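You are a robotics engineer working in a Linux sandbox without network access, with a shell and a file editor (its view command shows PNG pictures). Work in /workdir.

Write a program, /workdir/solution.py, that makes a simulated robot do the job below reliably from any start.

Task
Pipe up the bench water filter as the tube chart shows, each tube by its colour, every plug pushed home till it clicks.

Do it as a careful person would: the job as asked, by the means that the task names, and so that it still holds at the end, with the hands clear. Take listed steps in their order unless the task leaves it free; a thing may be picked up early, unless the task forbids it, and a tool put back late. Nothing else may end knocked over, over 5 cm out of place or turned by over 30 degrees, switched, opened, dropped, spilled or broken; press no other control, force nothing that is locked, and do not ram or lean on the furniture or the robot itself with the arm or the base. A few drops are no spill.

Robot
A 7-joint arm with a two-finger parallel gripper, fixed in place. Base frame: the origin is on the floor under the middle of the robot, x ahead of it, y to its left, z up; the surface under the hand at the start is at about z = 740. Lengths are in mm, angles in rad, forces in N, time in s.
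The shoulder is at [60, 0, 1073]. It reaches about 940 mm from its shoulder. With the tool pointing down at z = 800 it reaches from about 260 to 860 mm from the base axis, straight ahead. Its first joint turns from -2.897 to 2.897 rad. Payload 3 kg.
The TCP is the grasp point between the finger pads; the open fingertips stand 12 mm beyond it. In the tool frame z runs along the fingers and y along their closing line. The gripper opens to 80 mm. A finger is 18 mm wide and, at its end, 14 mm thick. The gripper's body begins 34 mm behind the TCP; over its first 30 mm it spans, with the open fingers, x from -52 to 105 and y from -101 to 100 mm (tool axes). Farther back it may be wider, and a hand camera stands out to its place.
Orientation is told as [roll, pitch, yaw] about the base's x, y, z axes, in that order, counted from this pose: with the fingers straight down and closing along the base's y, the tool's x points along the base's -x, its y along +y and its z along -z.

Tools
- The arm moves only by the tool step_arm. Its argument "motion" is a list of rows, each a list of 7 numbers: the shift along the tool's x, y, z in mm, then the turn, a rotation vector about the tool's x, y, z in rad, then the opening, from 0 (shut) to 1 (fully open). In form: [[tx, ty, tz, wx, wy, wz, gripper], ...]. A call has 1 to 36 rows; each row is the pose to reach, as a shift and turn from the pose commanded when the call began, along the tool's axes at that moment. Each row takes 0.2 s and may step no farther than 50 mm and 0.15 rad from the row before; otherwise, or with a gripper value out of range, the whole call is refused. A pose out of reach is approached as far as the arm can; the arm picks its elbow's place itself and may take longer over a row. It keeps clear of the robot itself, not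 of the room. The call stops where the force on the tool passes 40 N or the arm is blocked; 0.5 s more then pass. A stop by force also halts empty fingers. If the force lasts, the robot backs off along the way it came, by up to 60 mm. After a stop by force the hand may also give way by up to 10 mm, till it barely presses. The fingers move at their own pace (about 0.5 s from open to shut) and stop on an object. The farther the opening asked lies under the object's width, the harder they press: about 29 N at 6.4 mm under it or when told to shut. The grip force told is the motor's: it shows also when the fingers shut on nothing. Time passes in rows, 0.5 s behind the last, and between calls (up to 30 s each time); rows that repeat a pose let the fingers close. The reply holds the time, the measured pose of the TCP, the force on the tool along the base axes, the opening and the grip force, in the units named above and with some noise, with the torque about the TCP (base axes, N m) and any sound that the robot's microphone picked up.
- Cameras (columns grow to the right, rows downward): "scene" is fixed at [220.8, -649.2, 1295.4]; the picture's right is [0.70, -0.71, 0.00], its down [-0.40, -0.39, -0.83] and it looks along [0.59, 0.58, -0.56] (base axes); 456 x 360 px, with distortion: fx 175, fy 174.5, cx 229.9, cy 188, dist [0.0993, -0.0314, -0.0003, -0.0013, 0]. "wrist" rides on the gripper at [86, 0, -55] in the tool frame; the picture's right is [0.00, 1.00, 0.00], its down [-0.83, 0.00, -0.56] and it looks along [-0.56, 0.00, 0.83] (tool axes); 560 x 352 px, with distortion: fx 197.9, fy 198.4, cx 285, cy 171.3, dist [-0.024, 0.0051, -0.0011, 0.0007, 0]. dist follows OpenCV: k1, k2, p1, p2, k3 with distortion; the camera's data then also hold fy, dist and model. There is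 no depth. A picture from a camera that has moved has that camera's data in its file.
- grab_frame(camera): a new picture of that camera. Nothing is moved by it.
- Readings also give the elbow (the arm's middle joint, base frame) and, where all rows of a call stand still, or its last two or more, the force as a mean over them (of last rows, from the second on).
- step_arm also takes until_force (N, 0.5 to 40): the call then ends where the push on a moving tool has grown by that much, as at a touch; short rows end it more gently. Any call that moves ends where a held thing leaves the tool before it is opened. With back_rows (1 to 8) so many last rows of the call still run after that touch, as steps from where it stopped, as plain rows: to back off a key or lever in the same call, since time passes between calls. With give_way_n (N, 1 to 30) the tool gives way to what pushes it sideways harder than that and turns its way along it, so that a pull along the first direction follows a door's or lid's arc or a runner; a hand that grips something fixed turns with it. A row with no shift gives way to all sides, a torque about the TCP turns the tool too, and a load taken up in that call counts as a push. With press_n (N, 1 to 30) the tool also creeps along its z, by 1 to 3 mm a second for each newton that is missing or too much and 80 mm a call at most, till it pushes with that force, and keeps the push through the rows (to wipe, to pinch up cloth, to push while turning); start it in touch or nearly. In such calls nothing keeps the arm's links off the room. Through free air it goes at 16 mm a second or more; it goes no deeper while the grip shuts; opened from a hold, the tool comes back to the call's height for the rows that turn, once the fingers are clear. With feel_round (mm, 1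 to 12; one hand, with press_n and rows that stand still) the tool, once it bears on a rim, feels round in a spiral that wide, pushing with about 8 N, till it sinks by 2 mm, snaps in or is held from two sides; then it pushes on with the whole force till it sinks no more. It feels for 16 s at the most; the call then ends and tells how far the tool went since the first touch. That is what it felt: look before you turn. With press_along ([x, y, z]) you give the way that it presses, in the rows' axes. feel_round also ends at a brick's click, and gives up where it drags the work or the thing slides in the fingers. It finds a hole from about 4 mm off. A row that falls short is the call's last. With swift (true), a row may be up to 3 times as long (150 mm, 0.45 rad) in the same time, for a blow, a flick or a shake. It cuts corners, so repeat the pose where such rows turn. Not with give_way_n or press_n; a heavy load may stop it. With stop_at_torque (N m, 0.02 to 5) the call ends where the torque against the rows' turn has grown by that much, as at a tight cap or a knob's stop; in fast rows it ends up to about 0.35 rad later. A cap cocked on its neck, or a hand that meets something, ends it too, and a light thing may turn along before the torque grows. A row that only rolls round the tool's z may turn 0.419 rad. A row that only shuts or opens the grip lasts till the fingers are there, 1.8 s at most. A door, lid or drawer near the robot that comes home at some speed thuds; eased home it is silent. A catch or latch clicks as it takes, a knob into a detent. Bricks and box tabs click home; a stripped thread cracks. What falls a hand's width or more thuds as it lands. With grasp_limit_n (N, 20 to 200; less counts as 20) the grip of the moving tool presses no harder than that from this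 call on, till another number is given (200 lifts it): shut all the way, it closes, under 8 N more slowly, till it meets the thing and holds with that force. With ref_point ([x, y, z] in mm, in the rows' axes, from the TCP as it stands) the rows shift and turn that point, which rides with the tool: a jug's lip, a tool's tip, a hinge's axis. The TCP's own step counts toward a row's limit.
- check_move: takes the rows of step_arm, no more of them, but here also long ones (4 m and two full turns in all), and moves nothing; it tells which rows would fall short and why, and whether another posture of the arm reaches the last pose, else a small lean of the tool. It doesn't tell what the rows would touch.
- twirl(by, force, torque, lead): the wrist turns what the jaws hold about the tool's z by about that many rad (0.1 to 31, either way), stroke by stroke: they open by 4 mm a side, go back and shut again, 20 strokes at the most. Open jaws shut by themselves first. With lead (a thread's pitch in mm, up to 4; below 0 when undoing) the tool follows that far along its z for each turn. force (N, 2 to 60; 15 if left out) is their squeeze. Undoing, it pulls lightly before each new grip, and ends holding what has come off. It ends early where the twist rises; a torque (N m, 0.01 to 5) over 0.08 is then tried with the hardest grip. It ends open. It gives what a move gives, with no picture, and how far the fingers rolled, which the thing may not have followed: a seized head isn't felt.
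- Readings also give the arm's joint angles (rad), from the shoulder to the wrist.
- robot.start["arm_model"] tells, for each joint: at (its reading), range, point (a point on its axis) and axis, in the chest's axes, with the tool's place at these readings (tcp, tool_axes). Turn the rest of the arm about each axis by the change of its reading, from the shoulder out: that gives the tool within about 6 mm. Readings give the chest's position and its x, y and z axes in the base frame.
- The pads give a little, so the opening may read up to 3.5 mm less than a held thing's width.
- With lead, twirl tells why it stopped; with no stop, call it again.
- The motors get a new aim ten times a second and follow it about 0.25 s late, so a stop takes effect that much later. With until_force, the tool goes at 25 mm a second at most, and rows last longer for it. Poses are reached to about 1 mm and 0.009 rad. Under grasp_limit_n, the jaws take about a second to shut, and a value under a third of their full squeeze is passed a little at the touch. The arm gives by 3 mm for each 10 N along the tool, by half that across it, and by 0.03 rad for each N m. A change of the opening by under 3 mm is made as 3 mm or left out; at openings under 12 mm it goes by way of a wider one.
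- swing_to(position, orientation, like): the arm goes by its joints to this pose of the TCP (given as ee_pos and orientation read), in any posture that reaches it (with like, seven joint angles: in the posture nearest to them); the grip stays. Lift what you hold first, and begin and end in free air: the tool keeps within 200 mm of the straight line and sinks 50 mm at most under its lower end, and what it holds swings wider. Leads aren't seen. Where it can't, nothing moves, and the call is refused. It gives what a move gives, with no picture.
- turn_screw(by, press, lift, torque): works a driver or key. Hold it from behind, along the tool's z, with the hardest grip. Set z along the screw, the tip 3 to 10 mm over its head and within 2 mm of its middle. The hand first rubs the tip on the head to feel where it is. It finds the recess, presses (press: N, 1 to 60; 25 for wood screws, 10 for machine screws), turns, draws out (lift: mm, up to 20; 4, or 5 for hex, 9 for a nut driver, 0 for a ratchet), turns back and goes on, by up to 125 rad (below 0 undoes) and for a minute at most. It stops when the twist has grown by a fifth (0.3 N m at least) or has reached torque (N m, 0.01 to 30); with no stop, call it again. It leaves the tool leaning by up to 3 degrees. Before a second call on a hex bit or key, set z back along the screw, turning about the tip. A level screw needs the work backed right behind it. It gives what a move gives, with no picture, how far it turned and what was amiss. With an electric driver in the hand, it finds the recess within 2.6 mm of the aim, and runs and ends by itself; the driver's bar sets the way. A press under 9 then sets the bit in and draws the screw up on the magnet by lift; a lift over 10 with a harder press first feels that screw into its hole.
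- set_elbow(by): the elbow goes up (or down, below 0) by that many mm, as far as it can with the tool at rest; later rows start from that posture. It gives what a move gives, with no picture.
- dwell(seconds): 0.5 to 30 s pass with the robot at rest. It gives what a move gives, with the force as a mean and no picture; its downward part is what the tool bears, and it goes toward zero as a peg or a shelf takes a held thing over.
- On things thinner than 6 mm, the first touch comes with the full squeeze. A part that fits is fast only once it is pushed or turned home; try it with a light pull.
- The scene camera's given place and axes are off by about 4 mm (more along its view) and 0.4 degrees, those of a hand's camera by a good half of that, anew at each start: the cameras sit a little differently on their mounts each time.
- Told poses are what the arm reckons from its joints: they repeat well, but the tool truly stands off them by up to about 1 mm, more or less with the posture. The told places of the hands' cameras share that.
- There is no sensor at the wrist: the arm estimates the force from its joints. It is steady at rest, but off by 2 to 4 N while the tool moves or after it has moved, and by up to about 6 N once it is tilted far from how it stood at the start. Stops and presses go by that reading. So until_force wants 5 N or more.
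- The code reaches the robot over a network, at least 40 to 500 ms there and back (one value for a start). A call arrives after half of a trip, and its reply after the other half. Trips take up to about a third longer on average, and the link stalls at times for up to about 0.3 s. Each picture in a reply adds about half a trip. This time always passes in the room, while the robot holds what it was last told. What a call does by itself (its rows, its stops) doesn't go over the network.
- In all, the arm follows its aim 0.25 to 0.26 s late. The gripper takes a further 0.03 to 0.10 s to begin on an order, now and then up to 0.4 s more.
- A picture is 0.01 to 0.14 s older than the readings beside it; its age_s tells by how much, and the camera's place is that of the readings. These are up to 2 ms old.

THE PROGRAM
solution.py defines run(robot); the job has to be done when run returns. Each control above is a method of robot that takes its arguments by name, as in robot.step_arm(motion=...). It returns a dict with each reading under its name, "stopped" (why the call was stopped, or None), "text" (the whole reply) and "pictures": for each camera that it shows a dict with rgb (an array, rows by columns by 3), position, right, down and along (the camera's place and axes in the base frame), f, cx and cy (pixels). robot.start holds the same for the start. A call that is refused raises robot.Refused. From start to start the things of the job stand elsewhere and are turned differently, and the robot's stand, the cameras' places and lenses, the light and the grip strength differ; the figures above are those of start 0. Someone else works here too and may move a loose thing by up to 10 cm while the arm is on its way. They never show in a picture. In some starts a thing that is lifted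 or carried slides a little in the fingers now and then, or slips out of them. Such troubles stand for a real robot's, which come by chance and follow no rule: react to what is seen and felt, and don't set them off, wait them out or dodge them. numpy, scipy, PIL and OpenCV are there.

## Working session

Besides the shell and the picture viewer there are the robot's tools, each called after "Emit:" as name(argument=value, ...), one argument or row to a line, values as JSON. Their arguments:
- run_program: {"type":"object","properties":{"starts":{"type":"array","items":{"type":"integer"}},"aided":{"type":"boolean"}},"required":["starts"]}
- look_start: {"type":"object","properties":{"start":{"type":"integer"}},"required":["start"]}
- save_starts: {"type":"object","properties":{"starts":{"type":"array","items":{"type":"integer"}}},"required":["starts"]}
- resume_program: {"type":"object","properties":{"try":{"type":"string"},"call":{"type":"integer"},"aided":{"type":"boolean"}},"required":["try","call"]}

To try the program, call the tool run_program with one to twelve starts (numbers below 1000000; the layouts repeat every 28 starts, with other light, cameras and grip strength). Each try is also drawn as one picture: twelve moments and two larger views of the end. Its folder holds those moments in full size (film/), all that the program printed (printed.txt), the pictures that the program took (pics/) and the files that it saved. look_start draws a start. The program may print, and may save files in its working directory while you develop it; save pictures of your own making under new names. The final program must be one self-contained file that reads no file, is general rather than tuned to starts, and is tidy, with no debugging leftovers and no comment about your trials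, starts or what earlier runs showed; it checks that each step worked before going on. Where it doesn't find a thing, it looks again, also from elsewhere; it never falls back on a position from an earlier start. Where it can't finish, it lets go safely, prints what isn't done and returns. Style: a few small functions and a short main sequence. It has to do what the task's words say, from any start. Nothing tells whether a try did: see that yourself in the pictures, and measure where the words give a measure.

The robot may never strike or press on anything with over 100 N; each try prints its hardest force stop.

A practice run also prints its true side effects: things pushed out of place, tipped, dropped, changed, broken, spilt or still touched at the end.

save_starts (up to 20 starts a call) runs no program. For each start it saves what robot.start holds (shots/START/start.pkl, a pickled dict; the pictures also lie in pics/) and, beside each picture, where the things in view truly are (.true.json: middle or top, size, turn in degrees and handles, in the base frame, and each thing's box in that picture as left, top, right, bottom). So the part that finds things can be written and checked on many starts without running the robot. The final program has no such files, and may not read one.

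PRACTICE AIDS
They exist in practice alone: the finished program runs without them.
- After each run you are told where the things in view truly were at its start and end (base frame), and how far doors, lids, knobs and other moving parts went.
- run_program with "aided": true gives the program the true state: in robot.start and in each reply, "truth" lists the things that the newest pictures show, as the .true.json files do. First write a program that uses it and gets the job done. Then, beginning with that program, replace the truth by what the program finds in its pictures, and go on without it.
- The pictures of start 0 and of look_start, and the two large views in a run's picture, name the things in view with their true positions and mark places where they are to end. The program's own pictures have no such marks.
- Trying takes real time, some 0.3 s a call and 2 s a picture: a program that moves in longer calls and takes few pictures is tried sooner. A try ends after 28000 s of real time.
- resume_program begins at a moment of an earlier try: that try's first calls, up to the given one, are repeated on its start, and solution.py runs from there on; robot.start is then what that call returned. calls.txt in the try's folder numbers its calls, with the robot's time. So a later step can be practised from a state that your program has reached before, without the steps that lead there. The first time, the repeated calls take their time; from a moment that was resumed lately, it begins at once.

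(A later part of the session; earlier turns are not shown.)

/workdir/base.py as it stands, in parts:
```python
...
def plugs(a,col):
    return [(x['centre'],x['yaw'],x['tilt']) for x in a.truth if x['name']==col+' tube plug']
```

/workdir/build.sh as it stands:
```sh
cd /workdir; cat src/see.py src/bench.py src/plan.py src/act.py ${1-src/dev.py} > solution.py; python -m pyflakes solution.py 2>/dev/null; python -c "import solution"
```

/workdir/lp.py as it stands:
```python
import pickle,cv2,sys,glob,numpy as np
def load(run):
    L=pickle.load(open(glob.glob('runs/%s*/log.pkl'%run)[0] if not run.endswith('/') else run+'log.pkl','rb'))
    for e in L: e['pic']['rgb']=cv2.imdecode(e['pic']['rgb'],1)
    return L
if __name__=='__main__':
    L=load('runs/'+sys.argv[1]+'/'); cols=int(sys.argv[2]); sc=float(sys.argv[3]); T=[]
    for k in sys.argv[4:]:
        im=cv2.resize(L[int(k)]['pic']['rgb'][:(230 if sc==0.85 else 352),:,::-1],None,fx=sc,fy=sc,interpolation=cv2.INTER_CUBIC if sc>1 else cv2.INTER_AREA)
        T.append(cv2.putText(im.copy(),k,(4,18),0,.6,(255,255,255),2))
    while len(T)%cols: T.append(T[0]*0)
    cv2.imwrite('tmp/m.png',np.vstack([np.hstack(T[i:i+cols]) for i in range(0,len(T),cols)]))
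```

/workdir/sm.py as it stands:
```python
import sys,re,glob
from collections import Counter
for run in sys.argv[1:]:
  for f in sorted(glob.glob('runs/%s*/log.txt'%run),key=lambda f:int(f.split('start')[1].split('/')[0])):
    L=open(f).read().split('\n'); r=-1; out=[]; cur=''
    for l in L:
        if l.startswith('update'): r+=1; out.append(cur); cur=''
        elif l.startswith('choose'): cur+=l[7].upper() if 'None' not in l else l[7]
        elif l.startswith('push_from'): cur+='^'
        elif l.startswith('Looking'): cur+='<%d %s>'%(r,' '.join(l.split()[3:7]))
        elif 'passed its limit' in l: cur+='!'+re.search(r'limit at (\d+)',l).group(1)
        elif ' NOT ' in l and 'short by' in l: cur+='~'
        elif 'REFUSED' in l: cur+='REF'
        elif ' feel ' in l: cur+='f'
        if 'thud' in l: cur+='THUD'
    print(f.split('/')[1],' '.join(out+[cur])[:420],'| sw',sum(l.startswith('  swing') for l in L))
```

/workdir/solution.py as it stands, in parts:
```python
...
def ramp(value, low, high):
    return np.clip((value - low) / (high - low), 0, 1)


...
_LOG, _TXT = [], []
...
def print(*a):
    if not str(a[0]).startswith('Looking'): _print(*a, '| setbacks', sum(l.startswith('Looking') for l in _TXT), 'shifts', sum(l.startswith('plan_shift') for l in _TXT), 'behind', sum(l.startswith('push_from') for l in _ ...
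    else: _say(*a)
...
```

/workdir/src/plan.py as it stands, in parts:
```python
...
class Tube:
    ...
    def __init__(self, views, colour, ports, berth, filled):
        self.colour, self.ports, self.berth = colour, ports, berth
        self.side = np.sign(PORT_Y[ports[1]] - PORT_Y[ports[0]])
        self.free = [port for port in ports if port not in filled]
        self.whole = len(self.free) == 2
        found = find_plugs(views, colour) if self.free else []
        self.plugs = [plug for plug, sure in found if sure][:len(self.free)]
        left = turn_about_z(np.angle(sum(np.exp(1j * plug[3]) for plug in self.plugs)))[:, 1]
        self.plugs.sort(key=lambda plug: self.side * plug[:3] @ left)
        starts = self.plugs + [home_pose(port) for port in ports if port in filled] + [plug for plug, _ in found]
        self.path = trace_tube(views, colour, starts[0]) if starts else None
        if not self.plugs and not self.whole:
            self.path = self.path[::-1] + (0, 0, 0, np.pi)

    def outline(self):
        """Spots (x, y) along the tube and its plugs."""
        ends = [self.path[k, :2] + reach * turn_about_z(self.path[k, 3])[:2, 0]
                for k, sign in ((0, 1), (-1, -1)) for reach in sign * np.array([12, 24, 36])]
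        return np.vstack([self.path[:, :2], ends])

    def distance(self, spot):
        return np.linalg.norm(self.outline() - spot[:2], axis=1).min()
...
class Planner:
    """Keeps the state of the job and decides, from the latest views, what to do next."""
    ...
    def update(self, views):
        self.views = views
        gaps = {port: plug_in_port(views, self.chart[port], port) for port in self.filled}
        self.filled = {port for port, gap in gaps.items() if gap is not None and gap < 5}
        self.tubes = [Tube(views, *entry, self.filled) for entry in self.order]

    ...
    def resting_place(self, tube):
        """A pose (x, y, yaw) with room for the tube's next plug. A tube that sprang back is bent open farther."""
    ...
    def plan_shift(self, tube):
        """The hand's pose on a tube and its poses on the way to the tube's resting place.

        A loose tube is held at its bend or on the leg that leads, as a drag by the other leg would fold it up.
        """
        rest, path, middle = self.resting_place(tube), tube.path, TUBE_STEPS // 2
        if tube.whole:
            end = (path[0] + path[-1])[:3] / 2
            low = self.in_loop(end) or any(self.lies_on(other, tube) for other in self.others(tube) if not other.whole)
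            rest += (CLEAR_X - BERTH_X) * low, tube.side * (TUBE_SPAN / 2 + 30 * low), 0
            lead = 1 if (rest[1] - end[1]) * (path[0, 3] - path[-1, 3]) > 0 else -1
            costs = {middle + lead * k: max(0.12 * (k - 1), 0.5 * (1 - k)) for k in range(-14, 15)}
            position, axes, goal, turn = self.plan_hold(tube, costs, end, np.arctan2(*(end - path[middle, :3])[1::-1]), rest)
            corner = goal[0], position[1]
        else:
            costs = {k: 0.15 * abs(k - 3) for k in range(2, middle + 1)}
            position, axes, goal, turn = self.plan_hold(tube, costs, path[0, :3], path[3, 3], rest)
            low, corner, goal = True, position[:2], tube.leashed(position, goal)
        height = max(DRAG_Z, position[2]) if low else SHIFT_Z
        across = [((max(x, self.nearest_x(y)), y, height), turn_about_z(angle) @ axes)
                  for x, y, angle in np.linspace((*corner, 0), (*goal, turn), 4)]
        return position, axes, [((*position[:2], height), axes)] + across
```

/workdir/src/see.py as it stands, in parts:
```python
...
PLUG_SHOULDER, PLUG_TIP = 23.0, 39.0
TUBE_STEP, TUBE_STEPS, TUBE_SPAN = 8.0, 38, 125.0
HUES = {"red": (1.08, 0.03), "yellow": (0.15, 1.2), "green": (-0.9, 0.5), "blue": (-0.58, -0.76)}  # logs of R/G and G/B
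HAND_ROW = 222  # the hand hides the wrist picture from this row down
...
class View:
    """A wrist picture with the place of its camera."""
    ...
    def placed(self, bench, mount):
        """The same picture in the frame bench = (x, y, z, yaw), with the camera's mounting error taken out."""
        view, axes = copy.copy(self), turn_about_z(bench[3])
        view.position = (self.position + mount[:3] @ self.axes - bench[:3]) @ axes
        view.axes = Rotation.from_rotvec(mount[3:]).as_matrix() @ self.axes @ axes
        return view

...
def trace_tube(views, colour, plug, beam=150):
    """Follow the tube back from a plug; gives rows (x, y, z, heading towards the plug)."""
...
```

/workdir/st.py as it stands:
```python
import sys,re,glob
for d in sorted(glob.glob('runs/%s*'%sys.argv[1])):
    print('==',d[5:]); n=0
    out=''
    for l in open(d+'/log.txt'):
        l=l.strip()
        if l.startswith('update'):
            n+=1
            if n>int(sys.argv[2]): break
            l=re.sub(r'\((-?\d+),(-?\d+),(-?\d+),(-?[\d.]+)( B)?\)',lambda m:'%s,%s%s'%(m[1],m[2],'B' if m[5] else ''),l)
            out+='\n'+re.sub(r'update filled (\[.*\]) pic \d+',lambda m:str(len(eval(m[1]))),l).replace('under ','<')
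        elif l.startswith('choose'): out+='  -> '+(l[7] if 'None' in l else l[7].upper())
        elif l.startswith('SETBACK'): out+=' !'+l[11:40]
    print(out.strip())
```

```bash
cd /workdir && python lp.py 038_start117 3 1.0 43 44 45 46 47 48 && cp tmp/m.png tmp/m1.png && python lp.py 034_start34 3 1.0 20 23 61 && python -c "
import cv2,numpy as np
a=cv2.imread('tmp/m1.png');b=cv2.imread('tmp/m.png');cv2.imwrite('tmp/m.png',np.vstack([a[:240],a[352:592],b[:240]]))"; python st.py 038_start117 20 | tail -5 | cut -c1-150;  python st.py 034_start34 20 | tail -5 | cut -c1-150
```

```text
5 r -132,181 | b 2,-363  -> R
6 b 3,-363  -> b
6 b -114,-200 -113,-307  -> B
7 b -106,-284  -> B
8
5 r -129,181 | b  -> R
6 b(<r)  -> b
6 b -209,-209 -189,-365  -> B
7 b -144,-311  -> B
8
```

View /workdir/tmp/m.png

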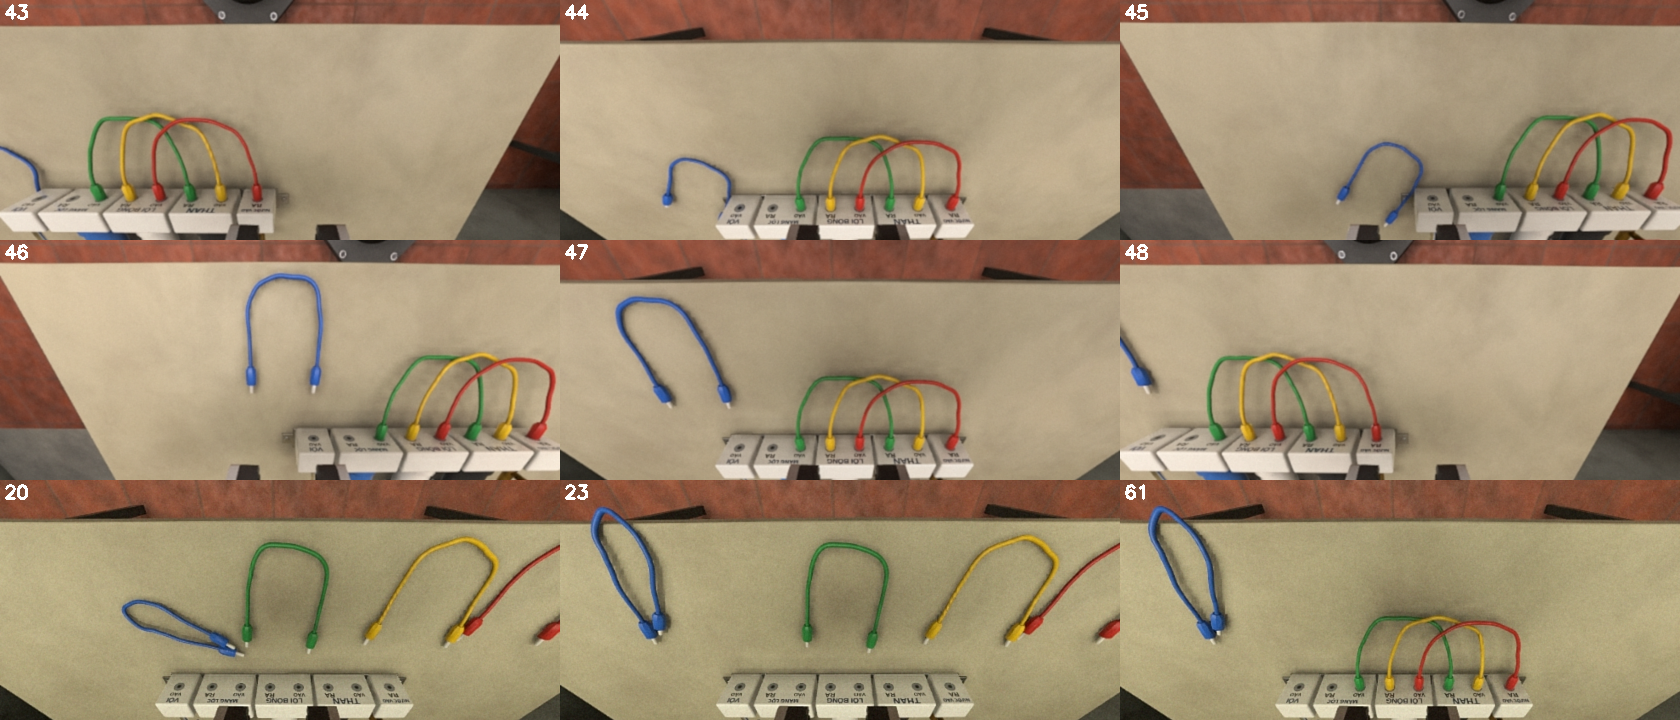

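```bash
cd /workdir && python - <<'E'
def sub(path, old, new):
    s=open(path).read(); assert s.count(old)==1,(path,old,s.count(old)); open(path,'w').write(s.replace(old,new))
sub('src/plan.py','''            self.path = self.path[::-1] + (0, 0, 0, np.pi)
''','''            self.path = self.path[::-1] + (0, 0, 0, np.pi)
        if len(self.plugs) == 2 and np.linalg.norm(self.path[-1, :3] - self.plugs[1][:3]) > 50:
            self.join(trace_tube(views, colour, self.plugs[1]))

    def join(self, other_way):
        """Where the course was lost at the bend, take its second half as traced from the other plug."""
        self.path[MIDDLE + 1:] = other_way[MIDDLE - 1::-1] - (0, 0, 0, self.side * np.pi)
        self.path[MIDDLE] = self.path[[MIDDLE - 1, MIDDLE + 1]].mean(0)
''')
sub('src/see.py','''TUBE_STEP, TUBE_STEPS, TUBE_SPAN = 8.0, 38, 125.0
''','''TUBE_STEP, TUBE_STEPS, MIDDLE, TUBE_SPAN = 8.0, 38, 19, 125.0
''')
sub('src/plan.py','rest, path, middle = self.resting_place(tube), tube.path, TUBE_STEPS // 2','rest, path = self.resting_place(tube), tube.path')
s=open('src/plan.py').read()
s=s.replace('costs = {middle + lead','costs = {MIDDLE + lead').replace('path[middle, :3]','path[MIDDLE, :3]').replace('range(2, middle + 1)','range(2, MIDDLE + 1)')
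open('src/plan.py','w').write(s)
E
sh build.sh; grep -n "middle" src/plan.py; cat > t15.py <<'E'
import sys,numpy as np
from lp import load
import solution as S
chart=[n for c in 'rygrygbb' for n in S.HUES if n[0]==c]
for run,k in (('038_start118',17),('034_start34',17)):
    L=load('runs/%s/'%run); P=S.Planner(chart,L[k]['bench'])
    P.update([S.View(L[i]['pic']).placed(L[i]['bench'],L[i]['mount']) for i in (k-1,k,k+1)])
    t=P.tubes[3]; print(t.path[::3].round(1).tolist())
    r=P.plan_shift(t); print(run,k,t.colour,[q[:2].round() for q in t.plugs],'hold',r[0].round(),np.round([q[0] for q in r[2]]).tolist())
print(S._TXT[-1])
E
python t15.py
```

```text
77:    """(colour, ports in the order of plugging, berth) for the tubes, from the middle of the filter outwards.
[[-197.1, -93.7, 8.0, -0.2], [-220.7, -89.5, 6.0, -0.2], [-244.3, -85.3, 4.0, -0.2], [-268.2, -83.1, 2.0, -0.0], [-292.1, -83.8, 2.0, -0.0], [-316.1, -83.7, 2.0, -0.0], [-340.1, -83.6, 2.0, -0.0], [-346.6, -166.8, 4.1, 2.8], [-324.1, -175.0, 4.1, 2.8], [-301.5, -183.1, 4.1, 2.8], [-278.7, -190.5, 4.1, 2.9], [-255.2, -195.3, 4.1, 3.0], [-231.5, -199.3, 6.1, 3.0]]
038_start118 17 blue [array([-189.,  -95.]), array([-208., -203.])] hold [-294. -186.   14.] [[-294.0, -186.0, 110.0], [-208.0, -186.0, 110.0], [-208.0, -226.0, 110.0], [-208.0, -266.0, 110.0], [-208.0, -307.0, 110.0]]
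[[-196.2, -92.8, 7.1, -0.2], [-219.8, -88.8, 5.1, -0.2], [-243.3, -84.0, 3.1, -0.3], [-267.2, -82.0, 1.1, 0.0], [-291.1, -82.8, 1.1, 0.0], [-315.1, -82.9, 1.1, 0.0], [-339.1, -83.0, 1.1, 0.0], [-348.0, -172.2, 2.0, 2.9], [-324.7, -178.3, 2.0, 2.9], [-301.5, -184.4, 2.0, 2.9], [-278.3, -190.5, 2.0, 3.0], [-254.7, -194.5, 4.0, 3.0], [-231.0, -198.6, 6.0, 3.0]]
034_start34 17 blue [array([-188.,  -94.]), array([-207., -203.])] hold [-294. -186.   14.] [[-294.0, -186.0, 110.0], [-210.0, -186.0, 110.0], [-210.0, -226.0, 110.0], [-210.0, -266.0, 110.0], [-210.0, -306.0, 110.0]]
plan_shift ([-293.79 -186.4    13.5 ], [-209.55 -306.06  110.  ], -0.257, -0.113)
```

Emit:
run_program(
  starts=[146,124,125,126,127,137,147,159,165,174,175,193],
  aided=false,
)

```text
start 146: the program ran to its end; ended at 540 s after 270 calls; force stops 0; side effects: none; picture: runs/039_start146/film.png
truly, at the start (base frame, mm): red tube middle [191.0, 491.0, 744.0]; red tube plug middle [274.0, 562.0, 748.0], turned -80.0 degrees; red tube plug middle [293.0, 453.0, 748.0], turned -80.0 degrees; yellow tube middle [328.0, 381.0, 744.0]; yellow tube plug middle [347.0, 489.0, 748.0], turned -40.0 degrees; yellow tube plug middle [431.0, 417.0, 748.0], turned -40.0 degrees; green tube middle [418.0, 283.0, 744.0]; green tube plug middle [460.0, 384.0, 748.0], turned -53.0 degrees; green tube plug middle [527.0, 296.0, 748.0], turned -52.0 degrees; blue tube middle [451.0, 117.0, 742.0]; blue tube plug middle [496.0, 217.0, 748.0], turned -55.0 degrees; blue tube plug middle [560.0, 127.0, 748.0], turned -55.0 degrees
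truly, at the end (base frame, mm): red tube middle [402.0, 421.0, 772.0]; red tube plug middle [404.0, 545.0, 780.0], turned -45.0 degrees; red tube plug middle [526.0, 423.0, 780.0], turned -45.0 degrees; yellow tube middle [443.0, 379.0, 770.0]; yellow tube plug middle [448.0, 500.0, 780.0], turned -44.0 degrees; yellow tube plug middle [564.0, 385.0, 780.0], turned -45.0 degrees; green tube middle [482.0, 341.0, 768.0]; green tube plug middle [486.0, 462.0, 780.0], turned -45.0 degrees; green tube plug middle [604.0, 345.0, 780.0], turned -45.0 degrees; blue tube middle [597.0, 218.0, 770.0]; blue tube plug middle [642.0, 307.0, 780.0], turned -46.0 degrees; blue tube plug middle [687.0, 262.0, 780.0], turned -45.0 degrees
All eight plugs have clicked home. | setbacks 0 shifts 3 behind 0

start 124: the program ran to its end; ended at 20 s after 13 calls; force stops 0; side effects: none; picture: runs/039_start124/film.png
truly, at the start (base frame, mm): red tube middle [259.0, 407.0, 744.0]; red tube plug middle [320.0, 497.0, 748.0], turned -64.0 degrees; red tube plug middle [368.0, 398.0, 748.0], turned -64.0 degrees; yellow tube middle [467.0, 150.0, 746.0]; yellow tube plug middle [493.0, 252.0, 748.0], turned -46.0 degrees; yellow tube plug middle [563.0, 193.0, 748.0], turned -36.0 degrees; green tube middle [520.0, 91.0, 744.0]; green tube plug middle [525.0, 202.0, 748.0], turned -32.0 degrees; green tube plug middle [616.0, 141.0, 748.0], turned -32.0 degrees; blue tube middle [762.0, -15.0, 744.0]; blue tube plug middle [729.0, 89.0, 748.0], turned -13.0 degrees; blue tube plug middle [836.0, 65.0, 748.0], turned -12.0 degrees
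truly, at the end (base frame, mm): red tube middle [259.0, 407.0, 744.0]; red tube plug middle [320.0, 497.0, 748.0], turned -64.0 degrees; red tube plug middle [368.0, 398.0, 748.0], turned -64.0 degrees; yellow tube middle [467.0, 150.0, 746.0]; yellow tube plug middle [493.0, 252.0, 748.0], turned -46.0 degrees; yellow tube plug middle [563.0, 193.0, 748.0], turned -36.0 degrees; green tube middle [520.0, 91.0, 744.0]; green tube plug middle [525.0, 202.0, 748.0], turned -32.0 degrees; green tube plug middle [616.0, 141.0, 748.0], turned -32.0 degrees; blue tube middle [762.0, -15.0, 744.0]; blue tube plug middle [729.0, 89.0, 748.0], turned -13.0 degrees; blue tube plug middle [836.0, 65.0, 748.0], turned -12.0 degrees
Nothing is piped up: the filter was not found | setbacks 0 shifts 0 behind 0

start 125: the program ran to its end; ended at 530 s after 273 calls; force stops 0; side effects: none; picture: runs/039_start125/film.png
truly, at the start (base frame, mm): red tube middle [235.0, 519.0, 744.0]; yellow tube middle [362.0, 380.0, 744.0]; yellow tube plug middle [429.0, 467.0, 748.0], turned -68.0 degrees; yellow tube plug middle [471.0, 365.0, 748.0], turned -68.0 degrees; green tube middle [530.0, 192.0, 747.0]; green tube plug middle [470.0, 271.0, 748.0], turned 6.0 degrees; green tube plug middle [537.0, 293.0, 748.0], turned 26.0 degrees; blue tube middle [577.0, 107.0, 744.0]; blue tube plug middle [641.0, 186.0, 748.0], turned -71.0 degrees; blue tube plug middle [683.0, 111.0, 748.0], turned -59.0 degrees
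truly, at the end (base frame, mm): red tube middle [402.0, 421.0, 772.0]; red tube plug middle [404.0, 545.0, 780.0], turned -45.0 degrees; red tube plug middle [526.0, 423.0, 780.0], turned -46.0 degrees; yellow tube middle [443.0, 379.0, 770.0]; yellow tube plug middle [448.0, 501.0, 780.0], turned -45.0 degrees; yellow tube plug middle [564.0, 385.0, 780.0], turned -45.0 degrees; green tube middle [482.0, 340.0, 767.0]; green tube plug middle [486.0, 462.0, 780.0], turned -44.0 degrees; green tube plug middle [604.0, 345.0, 780.0], turned -45.0 degrees; blue tube middle [597.0, 218.0, 769.0]; blue tube plug middle [642.0, 307.0, 780.0], turned -45.0 degrees; blue tube plug middle [687.0, 262.0, 780.0], turned -45.0 degrees
All eight plugs have clicked home. | setbacks 0 shifts 3 behind 0

start 126: the program ran to its end; ended at 466 s after 234 calls; force stops 0; side effects: none; picture: runs/039_start126/film.png
truly, at the start (base frame, mm): red tube middle [342.0, 195.0, 744.0]; red tube plug middle [311.0, 300.0, 749.0], turned -14.0 degrees; red tube plug middle [418.0, 273.0, 748.0], turned -14.0 degrees; yellow tube middle [354.0, 335.0, 745.0]; yellow tube plug middle [403.0, 428.0, 748.0], turned -60.0 degrees; yellow tube plug middle [459.0, 333.0, 748.0], turned -59.0 degrees; green tube middle [507.0, 93.0, 744.0]; green tube plug middle [492.0, 201.0, 748.0], turned -23.0 degrees; green tube plug middle [594.0, 159.0, 748.0], turned -23.0 degrees; blue tube middle [642.0, 33.0, 744.0]; blue tube plug middle [687.0, 133.0, 748.0], turned -55.0 degrees; blue tube plug middle [751.0, 43.0, 748.0], turned -54.0 degrees
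truly, at the end (base frame, mm): red tube middle [438.0, 315.0, 773.0]; red tube plug middle [439.0, 439.0, 780.0], turned -45.0 degrees; red tube plug middle [561.0, 317.0, 780.0], turned -46.0 degrees; yellow tube middle [480.0, 276.0, 771.0]; yellow tube plug middle [484.0, 394.0, 780.0], turned -45.0 degrees; yellow tube plug middle [599.0, 279.0, 780.0], turned -46.0 degrees; green tube middle [517.0, 235.0, 766.0]; green tube plug middle [522.0, 356.0, 780.0], turned -44.0 degrees; green tube plug middle [639.0, 239.0, 780.0], turned -46.0 degrees; blue tube middle [632.0, 112.0, 768.0]; blue tube plug middle [677.0, 201.0, 780.0], turned -45.0 degrees; blue tube plug middle [722.0, 156.0, 780.0], turned -45.0 degrees
All eight plugs have clicked home. | setbacks 0 shifts 1 behind 0

start 127: the program ran to its end; ended at 671 s after 311 calls; force stops 0; side effects: none; picture: runs/039_start127/film.png
truly, at the start (base frame, mm): red tube middle [255.0, 423.0, 744.0]; red tube plug middle [324.0, 507.0, 748.0], turned -69.0 degrees; red tube plug middle [363.0, 404.0, 748.0], turned -69.0 degrees; yellow tube middle [384.0, 217.0, 744.0]; yellow tube plug middle [401.0, 326.0, 748.0], turned -39.0 degrees; yellow tube plug middle [486.0, 256.0, 748.0], turned -39.0 degrees; green tube middle [536.0, 138.0, 744.0]; green tube plug middle [558.0, 245.0, 748.0], turned -42.0 degrees; green tube plug middle [640.0, 172.0, 748.0], turned -42.0 degrees; blue tube middle [471.0, 62.0, 745.0]; blue tube plug middle [540.0, 150.0, 749.0], turned -68.0 degrees; blue tube plug middle [579.0, 42.0, 748.0], turned -69.0 degrees
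truly, at the end (base frame, mm): red tube middle [438.0, 315.0, 772.0]; red tube plug middle [439.0, 439.0, 780.0], turned -45.0 degrees; red tube plug middle [561.0, 317.0, 780.0], turned -45.0 degrees; yellow tube middle [478.0, 273.0, 769.0]; yellow tube plug middle [484.0, 394.0, 780.0], turned -44.0 degrees; yellow tube plug middle [599.0, 279.0, 780.0], turned -45.0 degrees; green tube middle [517.0, 234.0, 767.0]; green tube plug middle [522.0, 356.0, 780.0], turned -44.0 degrees; green tube plug middle [639.0, 239.0, 780.0], turned -46.0 degrees; blue tube middle [632.0, 112.0, 769.0]; blue tube plug middle [677.0, 201.0, 780.0], turned -45.0 degrees; blue tube plug middle [722.0, 156.0, 780.0], turned -45.0 degrees
All eight plugs have clicked home. | setbacks 0 shifts 5 behind 0

start 137: the program ran to its end; ended at 796 s after 406 calls; force stops 0; side effects: none; picture: runs/039_start137/film.png
truly, at the start (base frame, mm): red tube middle [240.0, 266.0, 744.0]; red tube plug middle [195.0, 365.0, 748.0], turned -6.0 degrees; red tube plug middle [305.0, 354.0, 748.0], turned -6.0 degrees; yellow tube middle [371.0, 137.0, 744.0]; yellow tube plug middle [403.0, 240.0, 748.0], turned -46.0 degrees; yellow tube plug middle [467.0, 175.0, 748.0], turned -37.0 degrees; green tube middle [412.0, 165.0, 746.0]; green tube plug middle [515.0, 224.0, 748.0], turned -89.0 degrees; green tube plug middle [495.0, 81.0, 749.0], turned -105.0 degrees; blue tube middle [569.0, 21.0, 744.0]; blue tube plug middle [647.0, 98.0, 748.0], turned -76.0 degrees; blue tube plug middle [675.0, -9.0, 748.0], turned -76.0 degrees
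truly, at the end (base frame, mm): red tube middle [367.0, 315.0, 772.0]; red tube plug middle [368.0, 439.0, 780.0], turned -45.0 degrees; red tube plug middle [490.0, 317.0, 780.0], turned -46.0 degrees; yellow tube middle [407.0, 273.0, 770.0]; yellow tube plug middle [413.0, 394.0, 780.0], turned -45.0 degrees; yellow tube plug middle [529.0, 279.0, 780.0], turned -45.0 degrees; green tube middle [446.0, 236.0, 768.0]; green tube plug middle [451.0, 356.0, 780.0], turned -45.0 degrees; green tube plug middle [568.0, 239.0, 780.0], turned -45.0 degrees; blue tube middle [561.0, 112.0, 768.0]; blue tube plug middle [607.0, 201.0, 780.0], turned -45.0 degrees; blue tube plug middle [651.0, 156.0, 780.0], turned -45.0 degrees
All eight plugs have clicked home. | setbacks 3 shifts 8 behind 0

start 147: the program ran to its end; ended at 695 s after 337 calls; force stops 0; side effects: none; picture: runs/039_start147/film.png
truly, at the start (base frame, mm): red tube middle [167.0, 404.0, 744.0]; red tube plug middle [221.0, 499.0, 748.0], turned -60.0 degrees; red tube plug middle [276.0, 403.0, 748.0], turned -60.0 degrees; yellow tube middle [363.0, 230.0, 748.0]; yellow tube plug middle [437.0, 314.0, 748.0], turned -72.0 degrees; yellow tube plug middle [472.0, 194.0, 748.0], turned -79.0 degrees; green tube middle [349.0, 227.0, 744.0]; green tube plug middle [386.0, 330.0, 748.0], turned -49.0 degrees; green tube plug middle [457.0, 246.0, 748.0], turned -50.0 degrees; blue tube middle [595.0, 33.0, 744.0]; blue tube plug middle [594.0, 143.0, 748.0], turned -30.0 degrees; blue tube plug middle [690.0, 88.0, 748.0], turned -30.0 degrees
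truly, at the end (base frame, mm): red tube middle [367.0, 386.0, 772.0]; red tube plug middle [368.0, 510.0, 780.0], turned -45.0 degrees; red tube plug middle [490.0, 388.0, 780.0], turned -46.0 degrees; yellow tube middle [407.0, 344.0, 769.0]; yellow tube plug middle [413.0, 465.0, 780.0], turned -45.0 degrees; yellow tube plug middle [529.0, 349.0, 780.0], turned -46.0 degrees; green tube middle [446.0, 305.0, 767.0]; green tube plug middle [451.0, 427.0, 780.0], turned -44.0 degrees; green tube plug middle [568.0, 310.0, 780.0], turned -46.0 degrees; blue tube middle [562.0, 183.0, 769.0]; blue tube plug middle [607.0, 272.0, 780.0], turned -45.0 degrees; blue tube plug middle [651.0, 227.0, 780.0], turned -45.0 degrees
All eight plugs have clicked home. | setbacks 0 shifts 6 behind 0

start 159: the program ran to its end; ended at 517 s after 268 calls; force stops 0; side effects: none; picture: runs/039_start159/film.png
truly, at the start (base frame, mm): red tube middle [293.0, 224.0, 743.0]; red tube plug middle [266.0, 330.0, 748.0], turned -16.0 degrees; red tube plug middle [373.0, 298.0, 748.0], turned -17.0 degrees; yellow tube middle [322.0, 362.0, 745.0]; yellow tube plug middle [385.0, 447.0, 748.0], turned -65.0 degrees; yellow tube plug middle [431.0, 347.0, 748.0], turned -65.0 degrees; green tube middle [477.0, 126.0, 744.0]; green tube plug middle [477.0, 235.0, 748.0], turned -31.0 degrees; green tube plug middle [572.0, 179.0, 748.0], turned -30.0 degrees; blue tube middle [563.0, 29.0, 744.0]; blue tube plug middle [604.0, 131.0, 748.0], turned -52.0 degrees; blue tube plug middle [671.0, 44.0, 748.0], turned -52.0 degrees
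truly, at the end (base frame, mm): red tube middle [402.0, 350.0, 772.0]; red tube plug middle [404.0, 474.0, 780.0], turned -45.0 degrees; red tube plug middle [526.0, 352.0, 780.0], turned -45.0 degrees; yellow tube middle [442.0, 312.0, 771.0]; yellow tube plug middle [448.0, 430.0, 780.0], turned -45.0 degrees; yellow tube plug middle [564.0, 314.0, 780.0], turned -46.0 degrees; green tube middle [482.0, 270.0, 767.0]; green tube plug middle [486.0, 391.0, 780.0], turned -44.0 degrees; green tube plug middle [604.0, 274.0, 780.0], turned -45.0 degrees; blue tube middle [597.0, 147.0, 769.0]; blue tube plug middle [642.0, 236.0, 780.0], turned -45.0 degrees; blue tube plug middle [687.0, 192.0, 780.0], turned -45.0 degrees
All eight plugs have clicked home. | setbacks 1 shifts 2 behind 0

start 165: the program ran to its end; ended at 615 s after 289 calls; force stops 0; side effects: none; picture: runs/039_start165/film.png
truly, at the start (base frame, mm): red tube middle [240.0, 266.0, 744.0]; red tube plug middle [195.0, 365.0, 748.0], turned -6.0 degrees; red tube plug middle [305.0, 354.0, 748.0], turned -6.0 degrees; yellow tube middle [371.0, 137.0, 744.0]; yellow tube plug middle [404.0, 240.0, 748.0], turned -46.0 degrees; yellow tube plug middle [467.0, 175.0, 748.0], turned -37.0 degrees; green tube middle [412.0, 164.0, 746.0]; green tube plug middle [515.0, 224.0, 748.0], turned -89.0 degrees; green tube plug middle [495.0, 81.0, 749.0], turned -105.0 degrees; blue tube middle [569.0, 21.0, 744.0]; blue tube plug middle [647.0, 98.0, 748.0], turned -76.0 degrees; blue tube plug middle [675.0, -9.0, 748.0], turned -76.0 degrees
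truly, at the end (base frame, mm): red tube middle [367.0, 315.0, 772.0]; red tube plug middle [368.0, 439.0, 780.0], turned -45.0 degrees; red tube plug middle [491.0, 317.0, 780.0], turned -45.0 degrees; yellow tube middle [407.0, 273.0, 770.0]; yellow tube plug middle [413.0, 394.0, 780.0], turned -45.0 degrees; yellow tube plug middle [529.0, 279.0, 780.0], turned -46.0 degrees; green tube middle [447.0, 234.0, 767.0]; green tube plug middle [451.0, 356.0, 780.0], turned -44.0 degrees; green tube plug middle [568.0, 239.0, 780.0], turned -45.0 degrees; blue tube middle [561.0, 112.0, 770.0]; blue tube plug middle [607.0, 201.0, 780.0], turned -45.0 degrees; blue tube plug middle [651.0, 156.0, 780.0], turned -45.0 degrees
All eight plugs have clicked home. | setbacks 0 shifts 4 behind 0

start 174: the program ran to its end; ended at 784 s after 340 calls; force stops 0; side effects: none; picture: runs/039_start174/film.png
truly, at the start (base frame, mm): red tube middle [191.0, 491.0, 744.0]; red tube plug middle [274.0, 562.0, 748.0], turned -80.0 degrees; red tube plug middle [293.0, 453.0, 748.0], turned -80.0 degrees; yellow tube middle [328.0, 381.0, 744.0]; yellow tube plug middle [347.0, 489.0, 748.0], turned -40.0 degrees; yellow tube plug middle [431.0, 417.0, 748.0], turned -40.0 degrees; green tube middle [418.0, 283.0, 744.0]; green tube plug middle [460.0, 384.0, 748.0], turned -53.0 degrees; green tube plug middle [527.0, 296.0, 748.0], turned -52.0 degrees; blue tube middle [451.0, 117.0, 742.0]; blue tube plug middle [496.0, 217.0, 748.0], turned -55.0 degrees; blue tube plug middle [560.0, 127.0, 748.0], turned -55.0 degrees
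truly, at the end (base frame, mm): red tube middle [402.0, 421.0, 773.0]; red tube plug middle [404.0, 545.0, 780.0], turned -45.0 degrees; red tube plug middle [526.0, 423.0, 780.0], turned -45.0 degrees; yellow tube middle [443.0, 379.0, 770.0]; yellow tube plug middle [448.0, 500.0, 780.0], turned -44.0 degrees; yellow tube plug middle [564.0, 385.0, 780.0], turned -46.0 degrees; green tube middle [482.0, 341.0, 767.0]; green tube plug middle [486.0, 462.0, 780.0], turned -44.0 degrees; green tube plug middle [604.0, 345.0, 780.0], turned -45.0 degrees; blue tube middle [597.0, 218.0, 768.0]; blue tube plug middle [642.0, 307.0, 780.0], turned -45.0 degrees; blue tube plug middle [686.0, 262.0, 780.0], turned -45.0 degrees
All eight plugs have clicked home. | setbacks 1 shifts 5 behind 0

start 175: the program ran to its end; ended at 645 s after 293 calls; force stops 0; side effects: none; picture: runs/039_start175/film.png
truly, at the start (base frame, mm): red tube middle [167.0, 404.0, 744.0]; red tube plug middle [221.0, 499.0, 748.0], turned -60.0 degrees; red tube plug middle [276.0, 403.0, 748.0], turned -60.0 degrees; yellow tube middle [363.0, 230.0, 748.0]; yellow tube plug middle [437.0, 314.0, 748.0], turned -72.0 degrees; yellow tube plug middle [472.0, 194.0, 748.0], turned -79.0 degrees; green tube middle [349.0, 227.0, 744.0]; green tube plug middle [386.0, 330.0, 748.0], turned -49.0 degrees; green tube plug middle [457.0, 246.0, 748.0], turned -50.0 degrees; blue tube middle [595.0, 34.0, 744.0]; blue tube plug middle [594.0, 143.0, 748.0], turned -30.0 degrees; blue tube plug middle [690.0, 88.0, 748.0], turned -30.0 degrees
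truly, at the end (base frame, mm): red tube middle [367.0, 386.0, 772.0]; red tube plug middle [368.0, 510.0, 780.0], turned -45.0 degrees; red tube plug middle [490.0, 388.0, 780.0], turned -46.0 degrees; yellow tube middle [407.0, 344.0, 770.0]; yellow tube plug middle [413.0, 465.0, 780.0], turned -45.0 degrees; yellow tube plug middle [529.0, 349.0, 780.0], turned -46.0 degrees; green tube middle [446.0, 306.0, 767.0]; green tube plug middle [451.0, 427.0, 780.0], turned -44.0 degrees; green tube plug middle [568.0, 310.0, 780.0], turned -46.0 degrees; blue tube middle [561.0, 183.0, 768.0]; blue tube plug middle [607.0, 272.0, 780.0], turned -45.0 degrees; blue tube plug middle [651.0, 227.0, 780.0], turned -45.0 degrees
All eight plugs have clicked home. | setbacks 2 shifts 3 behind 0

start 193: the program ran to its end; ended at 633 s after 294 calls; force stops 0; side effects: none; picture: runs/039_start193/film.png
truly, at the start (base frame, mm): red tube middle [240.0, 266.0, 744.0]; red tube plug middle [195.0, 365.0, 748.0], turned -6.0 degrees; red tube plug middle [305.0, 354.0, 748.0], turned -6.0 degrees; yellow tube middle [371.0, 137.0, 744.0]; yellow tube plug middle [403.0, 240.0, 748.0], turned -46.0 degrees; yellow tube plug middle [467.0, 175.0, 748.0], turned -37.0 degrees; green tube middle [412.0, 165.0, 746.0]; green tube plug middle [515.0, 224.0, 748.0], turned -89.0 degrees; green tube plug middle [495.0, 81.0, 749.0], turned -105.0 degrees; blue tube middle [569.0, 21.0, 744.0]; blue tube plug middle [647.0, 98.0, 748.0], turned -76.0 degrees; blue tube plug middle [675.0, -9.0, 748.0], turned -76.0 degrees
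truly, at the end (base frame, mm): red tube middle [367.0, 315.0, 772.0]; red tube plug middle [368.0, 439.0, 780.0], turned -45.0 degrees; red tube plug middle [491.0, 317.0, 780.0], turned -45.0 degrees; yellow tube middle [407.0, 273.0, 770.0]; yellow tube plug middle [413.0, 395.0, 780.0], turned -45.0 degrees; yellow tube plug middle [529.0, 279.0, 780.0], turned -45.0 degrees; green tube middle [447.0, 235.0, 767.0]; green tube plug middle [451.0, 356.0, 780.0], turned -45.0 degrees; green tube plug middle [568.0, 239.0, 780.0], turned -45.0 degrees; blue tube middle [562.0, 112.0, 769.0]; blue tube plug middle [607.0, 201.0, 780.0], turned -45.0 degrees; blue tube plug middle [651.0, 156.0, 780.0], turned -45.0 degrees
All eight plugs have clicked home. | setbacks 0 shifts 4 behind 0
```

```bash
cd /workdir && python sm.py 039; cut -c1-200 runs/039_start124/log.txt; python lp.py 039_start124 3 1.0 0 1 2 3 4 5
```

```text
039_start124 ~REF | sw 0
039_start125  r y g G G Y Y R R Bf B  | sw 9
039_start126  r G G Y Y R R B B  | sw 11
039_start127  r r y b b G G Y Y R R Bf B  | sw 8
039_start137 ~ r g G<2 lies under the fingers> G<3 lies under the fingers> g G<5 lies under the fingers> g y y g G G Y Y R R b B B  | sw 13
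039_start146  r y b G G Yf Y Rf R Bf B  | sw 8
039_start147  r y y g g G G y Y Y Rf Rf B Bf  | sw 14
039_start159  r y G<2 plug slipped out or> G G Y Y Rf R B B  | sw 12
039_start165  r g G G y Y Y R R b Bf B  | sw 10
039_start174  r r y y b Gf Gf Yf Y<8 plug has slid in> Y Rf R Bf Bf  | sw 10
039_start175  r y y G G Y Y R<7 plug slipped out or> R R B B<11 place is out of> B  | sw 12
039_start193  r g G G y Yf Yf R Rf b Bf B  | sw 12
  #2 pic 0
  #4 pic 1
  #6 pic 2
  #8 pic 3
  #9 t17 to [350.   0. 400.] at [ 59.9 187.  399.8] F [-1.8 -0.3  1.1] w 80.1 0.1     NOT nt 2 at its end (1 is at the shoulder); short by 34.0 mm [ 1.  -1.7 -0.   2.9 -0.2  1.7  0.5]
REFUSED swing_to it found no way there; nothing moved
  #10 pic 4
  #12 pic 5
```

View /workdir/tmp/m.png

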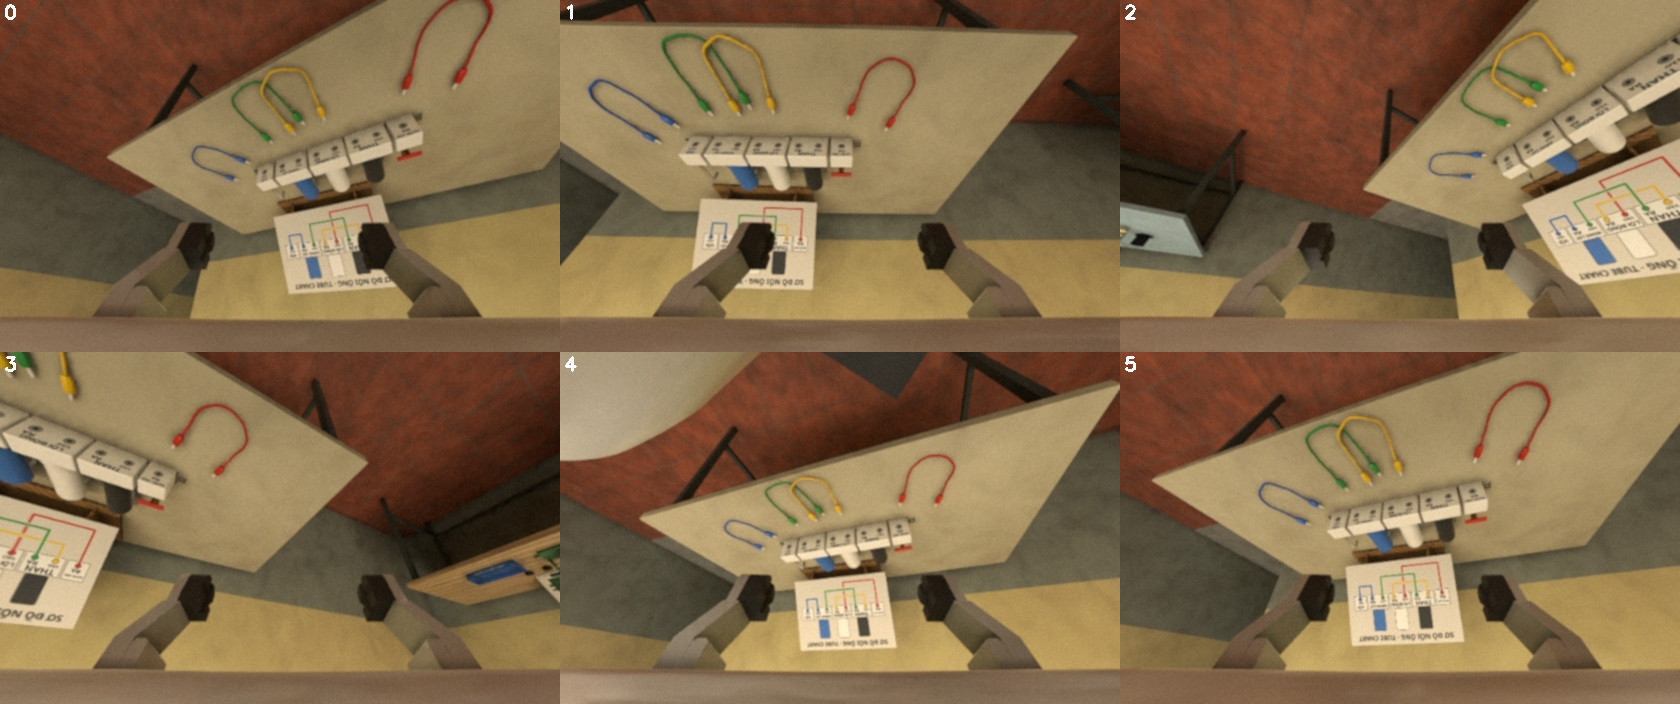

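```bash
cd /workdir && cat > t21.py <<'E'
import sys,numpy as np,cv2
from lp import load
from solution import *
L=load('runs/039_start124/'); T=[]
for k in (1,5):
    view=View(L[k]['pic'])
    light = view.grey / np.percentile(view.grey[:view.last_row], 65)
    sat=np.ptp(view.rgb, axis=2) / (view.rgb.max(2) + 5.0)
    plain = ramp(sat, 0.34, 0.24)
    ims = view.maps["blue"], plain * ramp(light, 0.62, 0.42), plain * ramp(light, 0.85, 1.15)
    T.append(np.hstack([cv2.cvtColor((i*255).astype(np.uint8),cv2.COLOR_GRAY2BGR)[:230] for i in ims]))
    if k==1:
        for n,(c,r) in dict(table=(350,160),top=(205,160),face=(205,143),white=(220,178),black=(254,178),blue=(183,177),chart=(240,280)).items():
            print(n,view.rgb[r-1:r+2,c-1:c+2].mean((0,1)).round(),sat[r-1:r+2,c-1:c+2].mean().round(2),light[r-1:r+2,c-1:c+2].mean().round(2))
cv2.imwrite('tmp/m.png',np.vstack(T))
E
python t21.py 2>&1 | tail; python - <<'E'
import pickle,glob
print(len(glob.glob('/workdir/shots/*')))
E
grep -n "print" src/dev.py | head -3
```

```text
table [167. 145. 102.] 0.38 1.07 | setbacks 0 shifts 0 behind 0
top [224. 202. 166.] 0.25 1.53 | setbacks 0 shifts 0 behind 0
face [165. 147. 114.] 0.3 1.1 | setbacks 0 shifts 0 behind 0
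white [214. 192. 155.] 0.27 1.45 | setbacks 0 shifts 0 behind 0
black [50. 44. 34.] 0.29 0.33 | setbacks 0 shifts 0 behind 0
blue [ 61.  93. 128.] 0.5 0.73 | setbacks 0 shifts 0 behind 0
chart [172. 153. 123.] 0.28 1.16 | setbacks 0 shifts 0 behind 0
34
7:np.set_printoptions(suppress=True, precision=2, linewidth=200)
78:_print = print
79:def print(*a):
```

View /workdir/tmp/m.png

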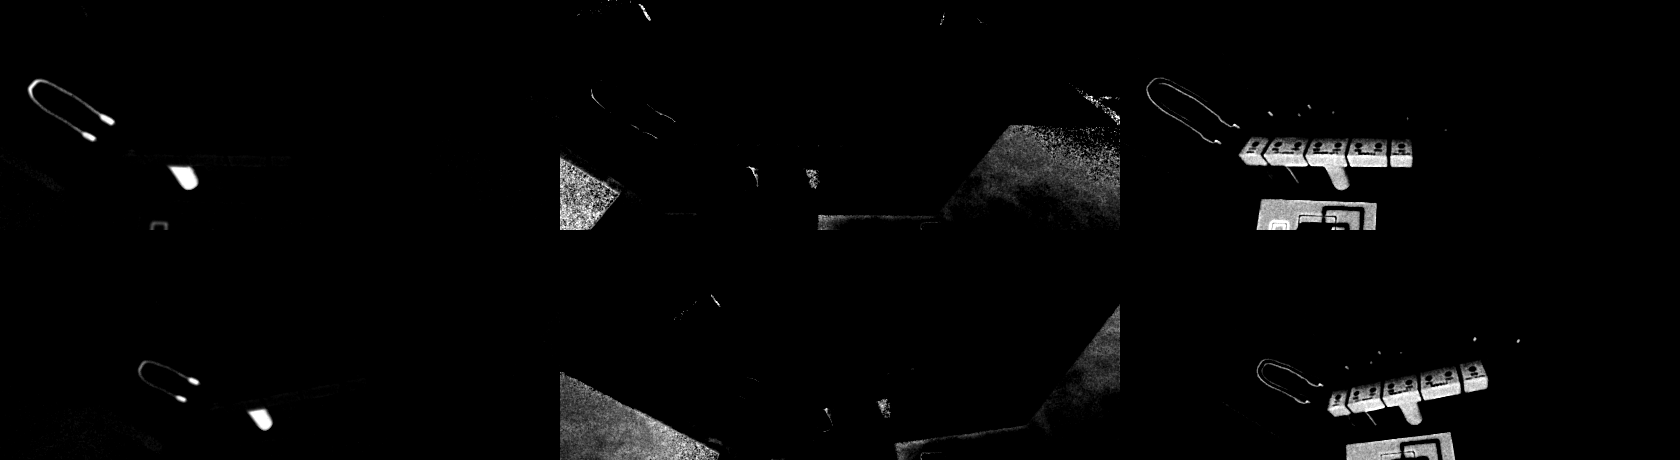

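Emit:
save_starts(
  starts=[1000,1001,1002,1003,1004,1005,1006,1007,1008,1009,1010,1011,1012,1013,1014,1015,1016,1017,1018,1019],
)

```text
shots/1000: start.pkl, pics/000_scene.true.json, pics/000_wrist.true.json
shots/1001: start.pkl, pics/000_scene.true.json, pics/000_wrist.true.json
shots/1002: start.pkl, pics/000_scene.true.json, pics/000_wrist.true.json
shots/1003: start.pkl, pics/000_scene.true.json, pics/000_wrist.true.json
shots/1004: start.pkl, pics/000_scene.true.json, pics/000_wrist.true.json
shots/1005: start.pkl, pics/000_scene.true.json, pics/000_wrist.true.json
shots/1006: start.pkl, pics/000_scene.true.json, pics/000_wrist.true.json
shots/1007: start.pkl, pics/000_scene.true.json, pics/000_wrist.true.json
shots/1008: start.pkl, pics/000_scene.true.json, pics/000_wrist.true.json
shots/1009: start.pkl, pics/000_scene.true.json, pics/000_wrist.true.json
shots/1010: start.pkl, pics/000_scene.true.json, pics/000_wrist.true.json
shots/1011: start.pkl, pics/000_scene.true.json, pics/000_wrist.true.json
shots/1012: start.pkl, pics/000_scene.true.json, pics/000_wrist.true.json
shots/1013: start.pkl, pics/000_scene.true.json, pics/000_wrist.true.json
shots/1014: start.pkl, pics/000_scene.true.json, pics/000_wrist.true.json
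shots/1015: start.pkl, pics/000_scene.true.json, pics/000_wrist.true.json
shots/1016: start.pkl, pics/000_scene.true.json, pics/000_wrist.true.json
shots/1017: start.pkl, pics/000_scene.true.json, pics/000_wrist.true.json
shots/1018: start.pkl, pics/000_scene.true.json, pics/000_wrist.true.json
shots/1019: start.pkl, pics/000_scene.true.json, pics/000_wrist.true.json
```

Emit:
save_starts(
  starts=[1020,1021,1022,1023,1024,1025,1026,1027,1028,1029,1030,1031,1032,1033,1034,1035,1036,1037,1038,1039],
)

```text
shots/1020: start.pkl, pics/000_scene.true.json, pics/000_wrist.true.json
shots/1021: start.pkl, pics/000_scene.true.json, pics/000_wrist.true.json
shots/1022: start.pkl, pics/000_scene.true.json, pics/000_wrist.true.json
shots/1023: start.pkl, pics/000_scene.true.json, pics/000_wrist.true.json
shots/1024: start.pkl, pics/000_scene.true.json, pics/000_wrist.true.json
shots/1025: start.pkl, pics/000_scene.true.json, pics/000_wrist.true.json
shots/1026: start.pkl, pics/000_scene.true.json, pics/000_wrist.true.json
shots/1027: start.pkl, pics/000_scene.true.json, pics/000_wrist.true.json
shots/1028: start.pkl, pics/000_scene.true.json, pics/000_wrist.true.json
shots/1029: start.pkl, pics/000_scene.true.json, pics/000_wrist.true.json
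shots/1030: start.pkl, pics/000_scene.true.json, pics/000_wrist.true.json
shots/1031: start.pkl, pics/000_scene.true.json, pics/000_wrist.true.json
shots/1032: start.pkl, pics/000_scene.true.json, pics/000_wrist.true.json
shots/1033: start.pkl, pics/000_scene.true.json, pics/000_wrist.true.json
shots/1034: start.pkl, pics/000_scene.true.json, pics/000_wrist.true.json
shots/1035: start.pkl, pics/000_scene.true.json, pics/000_wrist.true.json
shots/1036: start.pkl, pics/000_scene.true.json, pics/000_wrist.true.json
shots/1037: start.pkl, pics/000_scene.true.json, pics/000_wrist.true.json
shots/1038: start.pkl, pics/000_scene.true.json, pics/000_wrist.true.json
shots/1039: start.pkl, pics/000_scene.true.json, pics/000_wrist.true.json
```

Emit:
save_starts(
  starts=[1040,1041,1042,1043,1044,1045,1046,1047,1048,1049,1050,1051,1052,1053,1054,1055,1056,1057,1058,1059],
)

```text
shots/1040: start.pkl, pics/000_scene.true.json, pics/000_wrist.true.json
shots/1041: start.pkl, pics/000_scene.true.json, pics/000_wrist.true.json
shots/1042: start.pkl, pics/000_scene.true.json, pics/000_wrist.true.json
shots/1043: start.pkl, pics/000_scene.true.json, pics/000_wrist.true.json
shots/1044: start.pkl, pics/000_scene.true.json, pics/000_wrist.true.json
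shots/1045: start.pkl, pics/000_scene.true.json, pics/000_wrist.true.json
shots/1046: start.pkl, pics/000_scene.true.json, pics/000_wrist.true.json
shots/1047: start.pkl, pics/000_scene.true.json, pics/000_wrist.true.json
shots/1048: start.pkl, pics/000_scene.true.json, pics/000_wrist.true.json
shots/1049: start.pkl, pics/000_scene.true.json, pics/000_wrist.true.json
shots/1050: start.pkl, pics/000_scene.true.json, pics/000_wrist.true.json
shots/1051: start.pkl, pics/000_scene.true.json, pics/000_wrist.true.json
shots/1052: start.pkl, pics/000_scene.true.json, pics/000_wrist.true.json
shots/1053: start.pkl, pics/000_scene.true.json, pics/000_wrist.true.json
shots/1054: start.pkl, pics/000_scene.true.json, pics/000_wrist.true.json
shots/1055: start.pkl, pics/000_scene.true.json, pics/000_wrist.true.json
shots/1056: start.pkl, pics/000_scene.true.json, pics/000_wrist.true.json
shots/1057: start.pkl, pics/000_scene.true.json, pics/000_wrist.true.json
shots/1058: start.pkl, pics/000_scene.true.json, pics/000_wrist.true.json
shots/1059: start.pkl, pics/000_scene.true.json, pics/000_wrist.true.json
```

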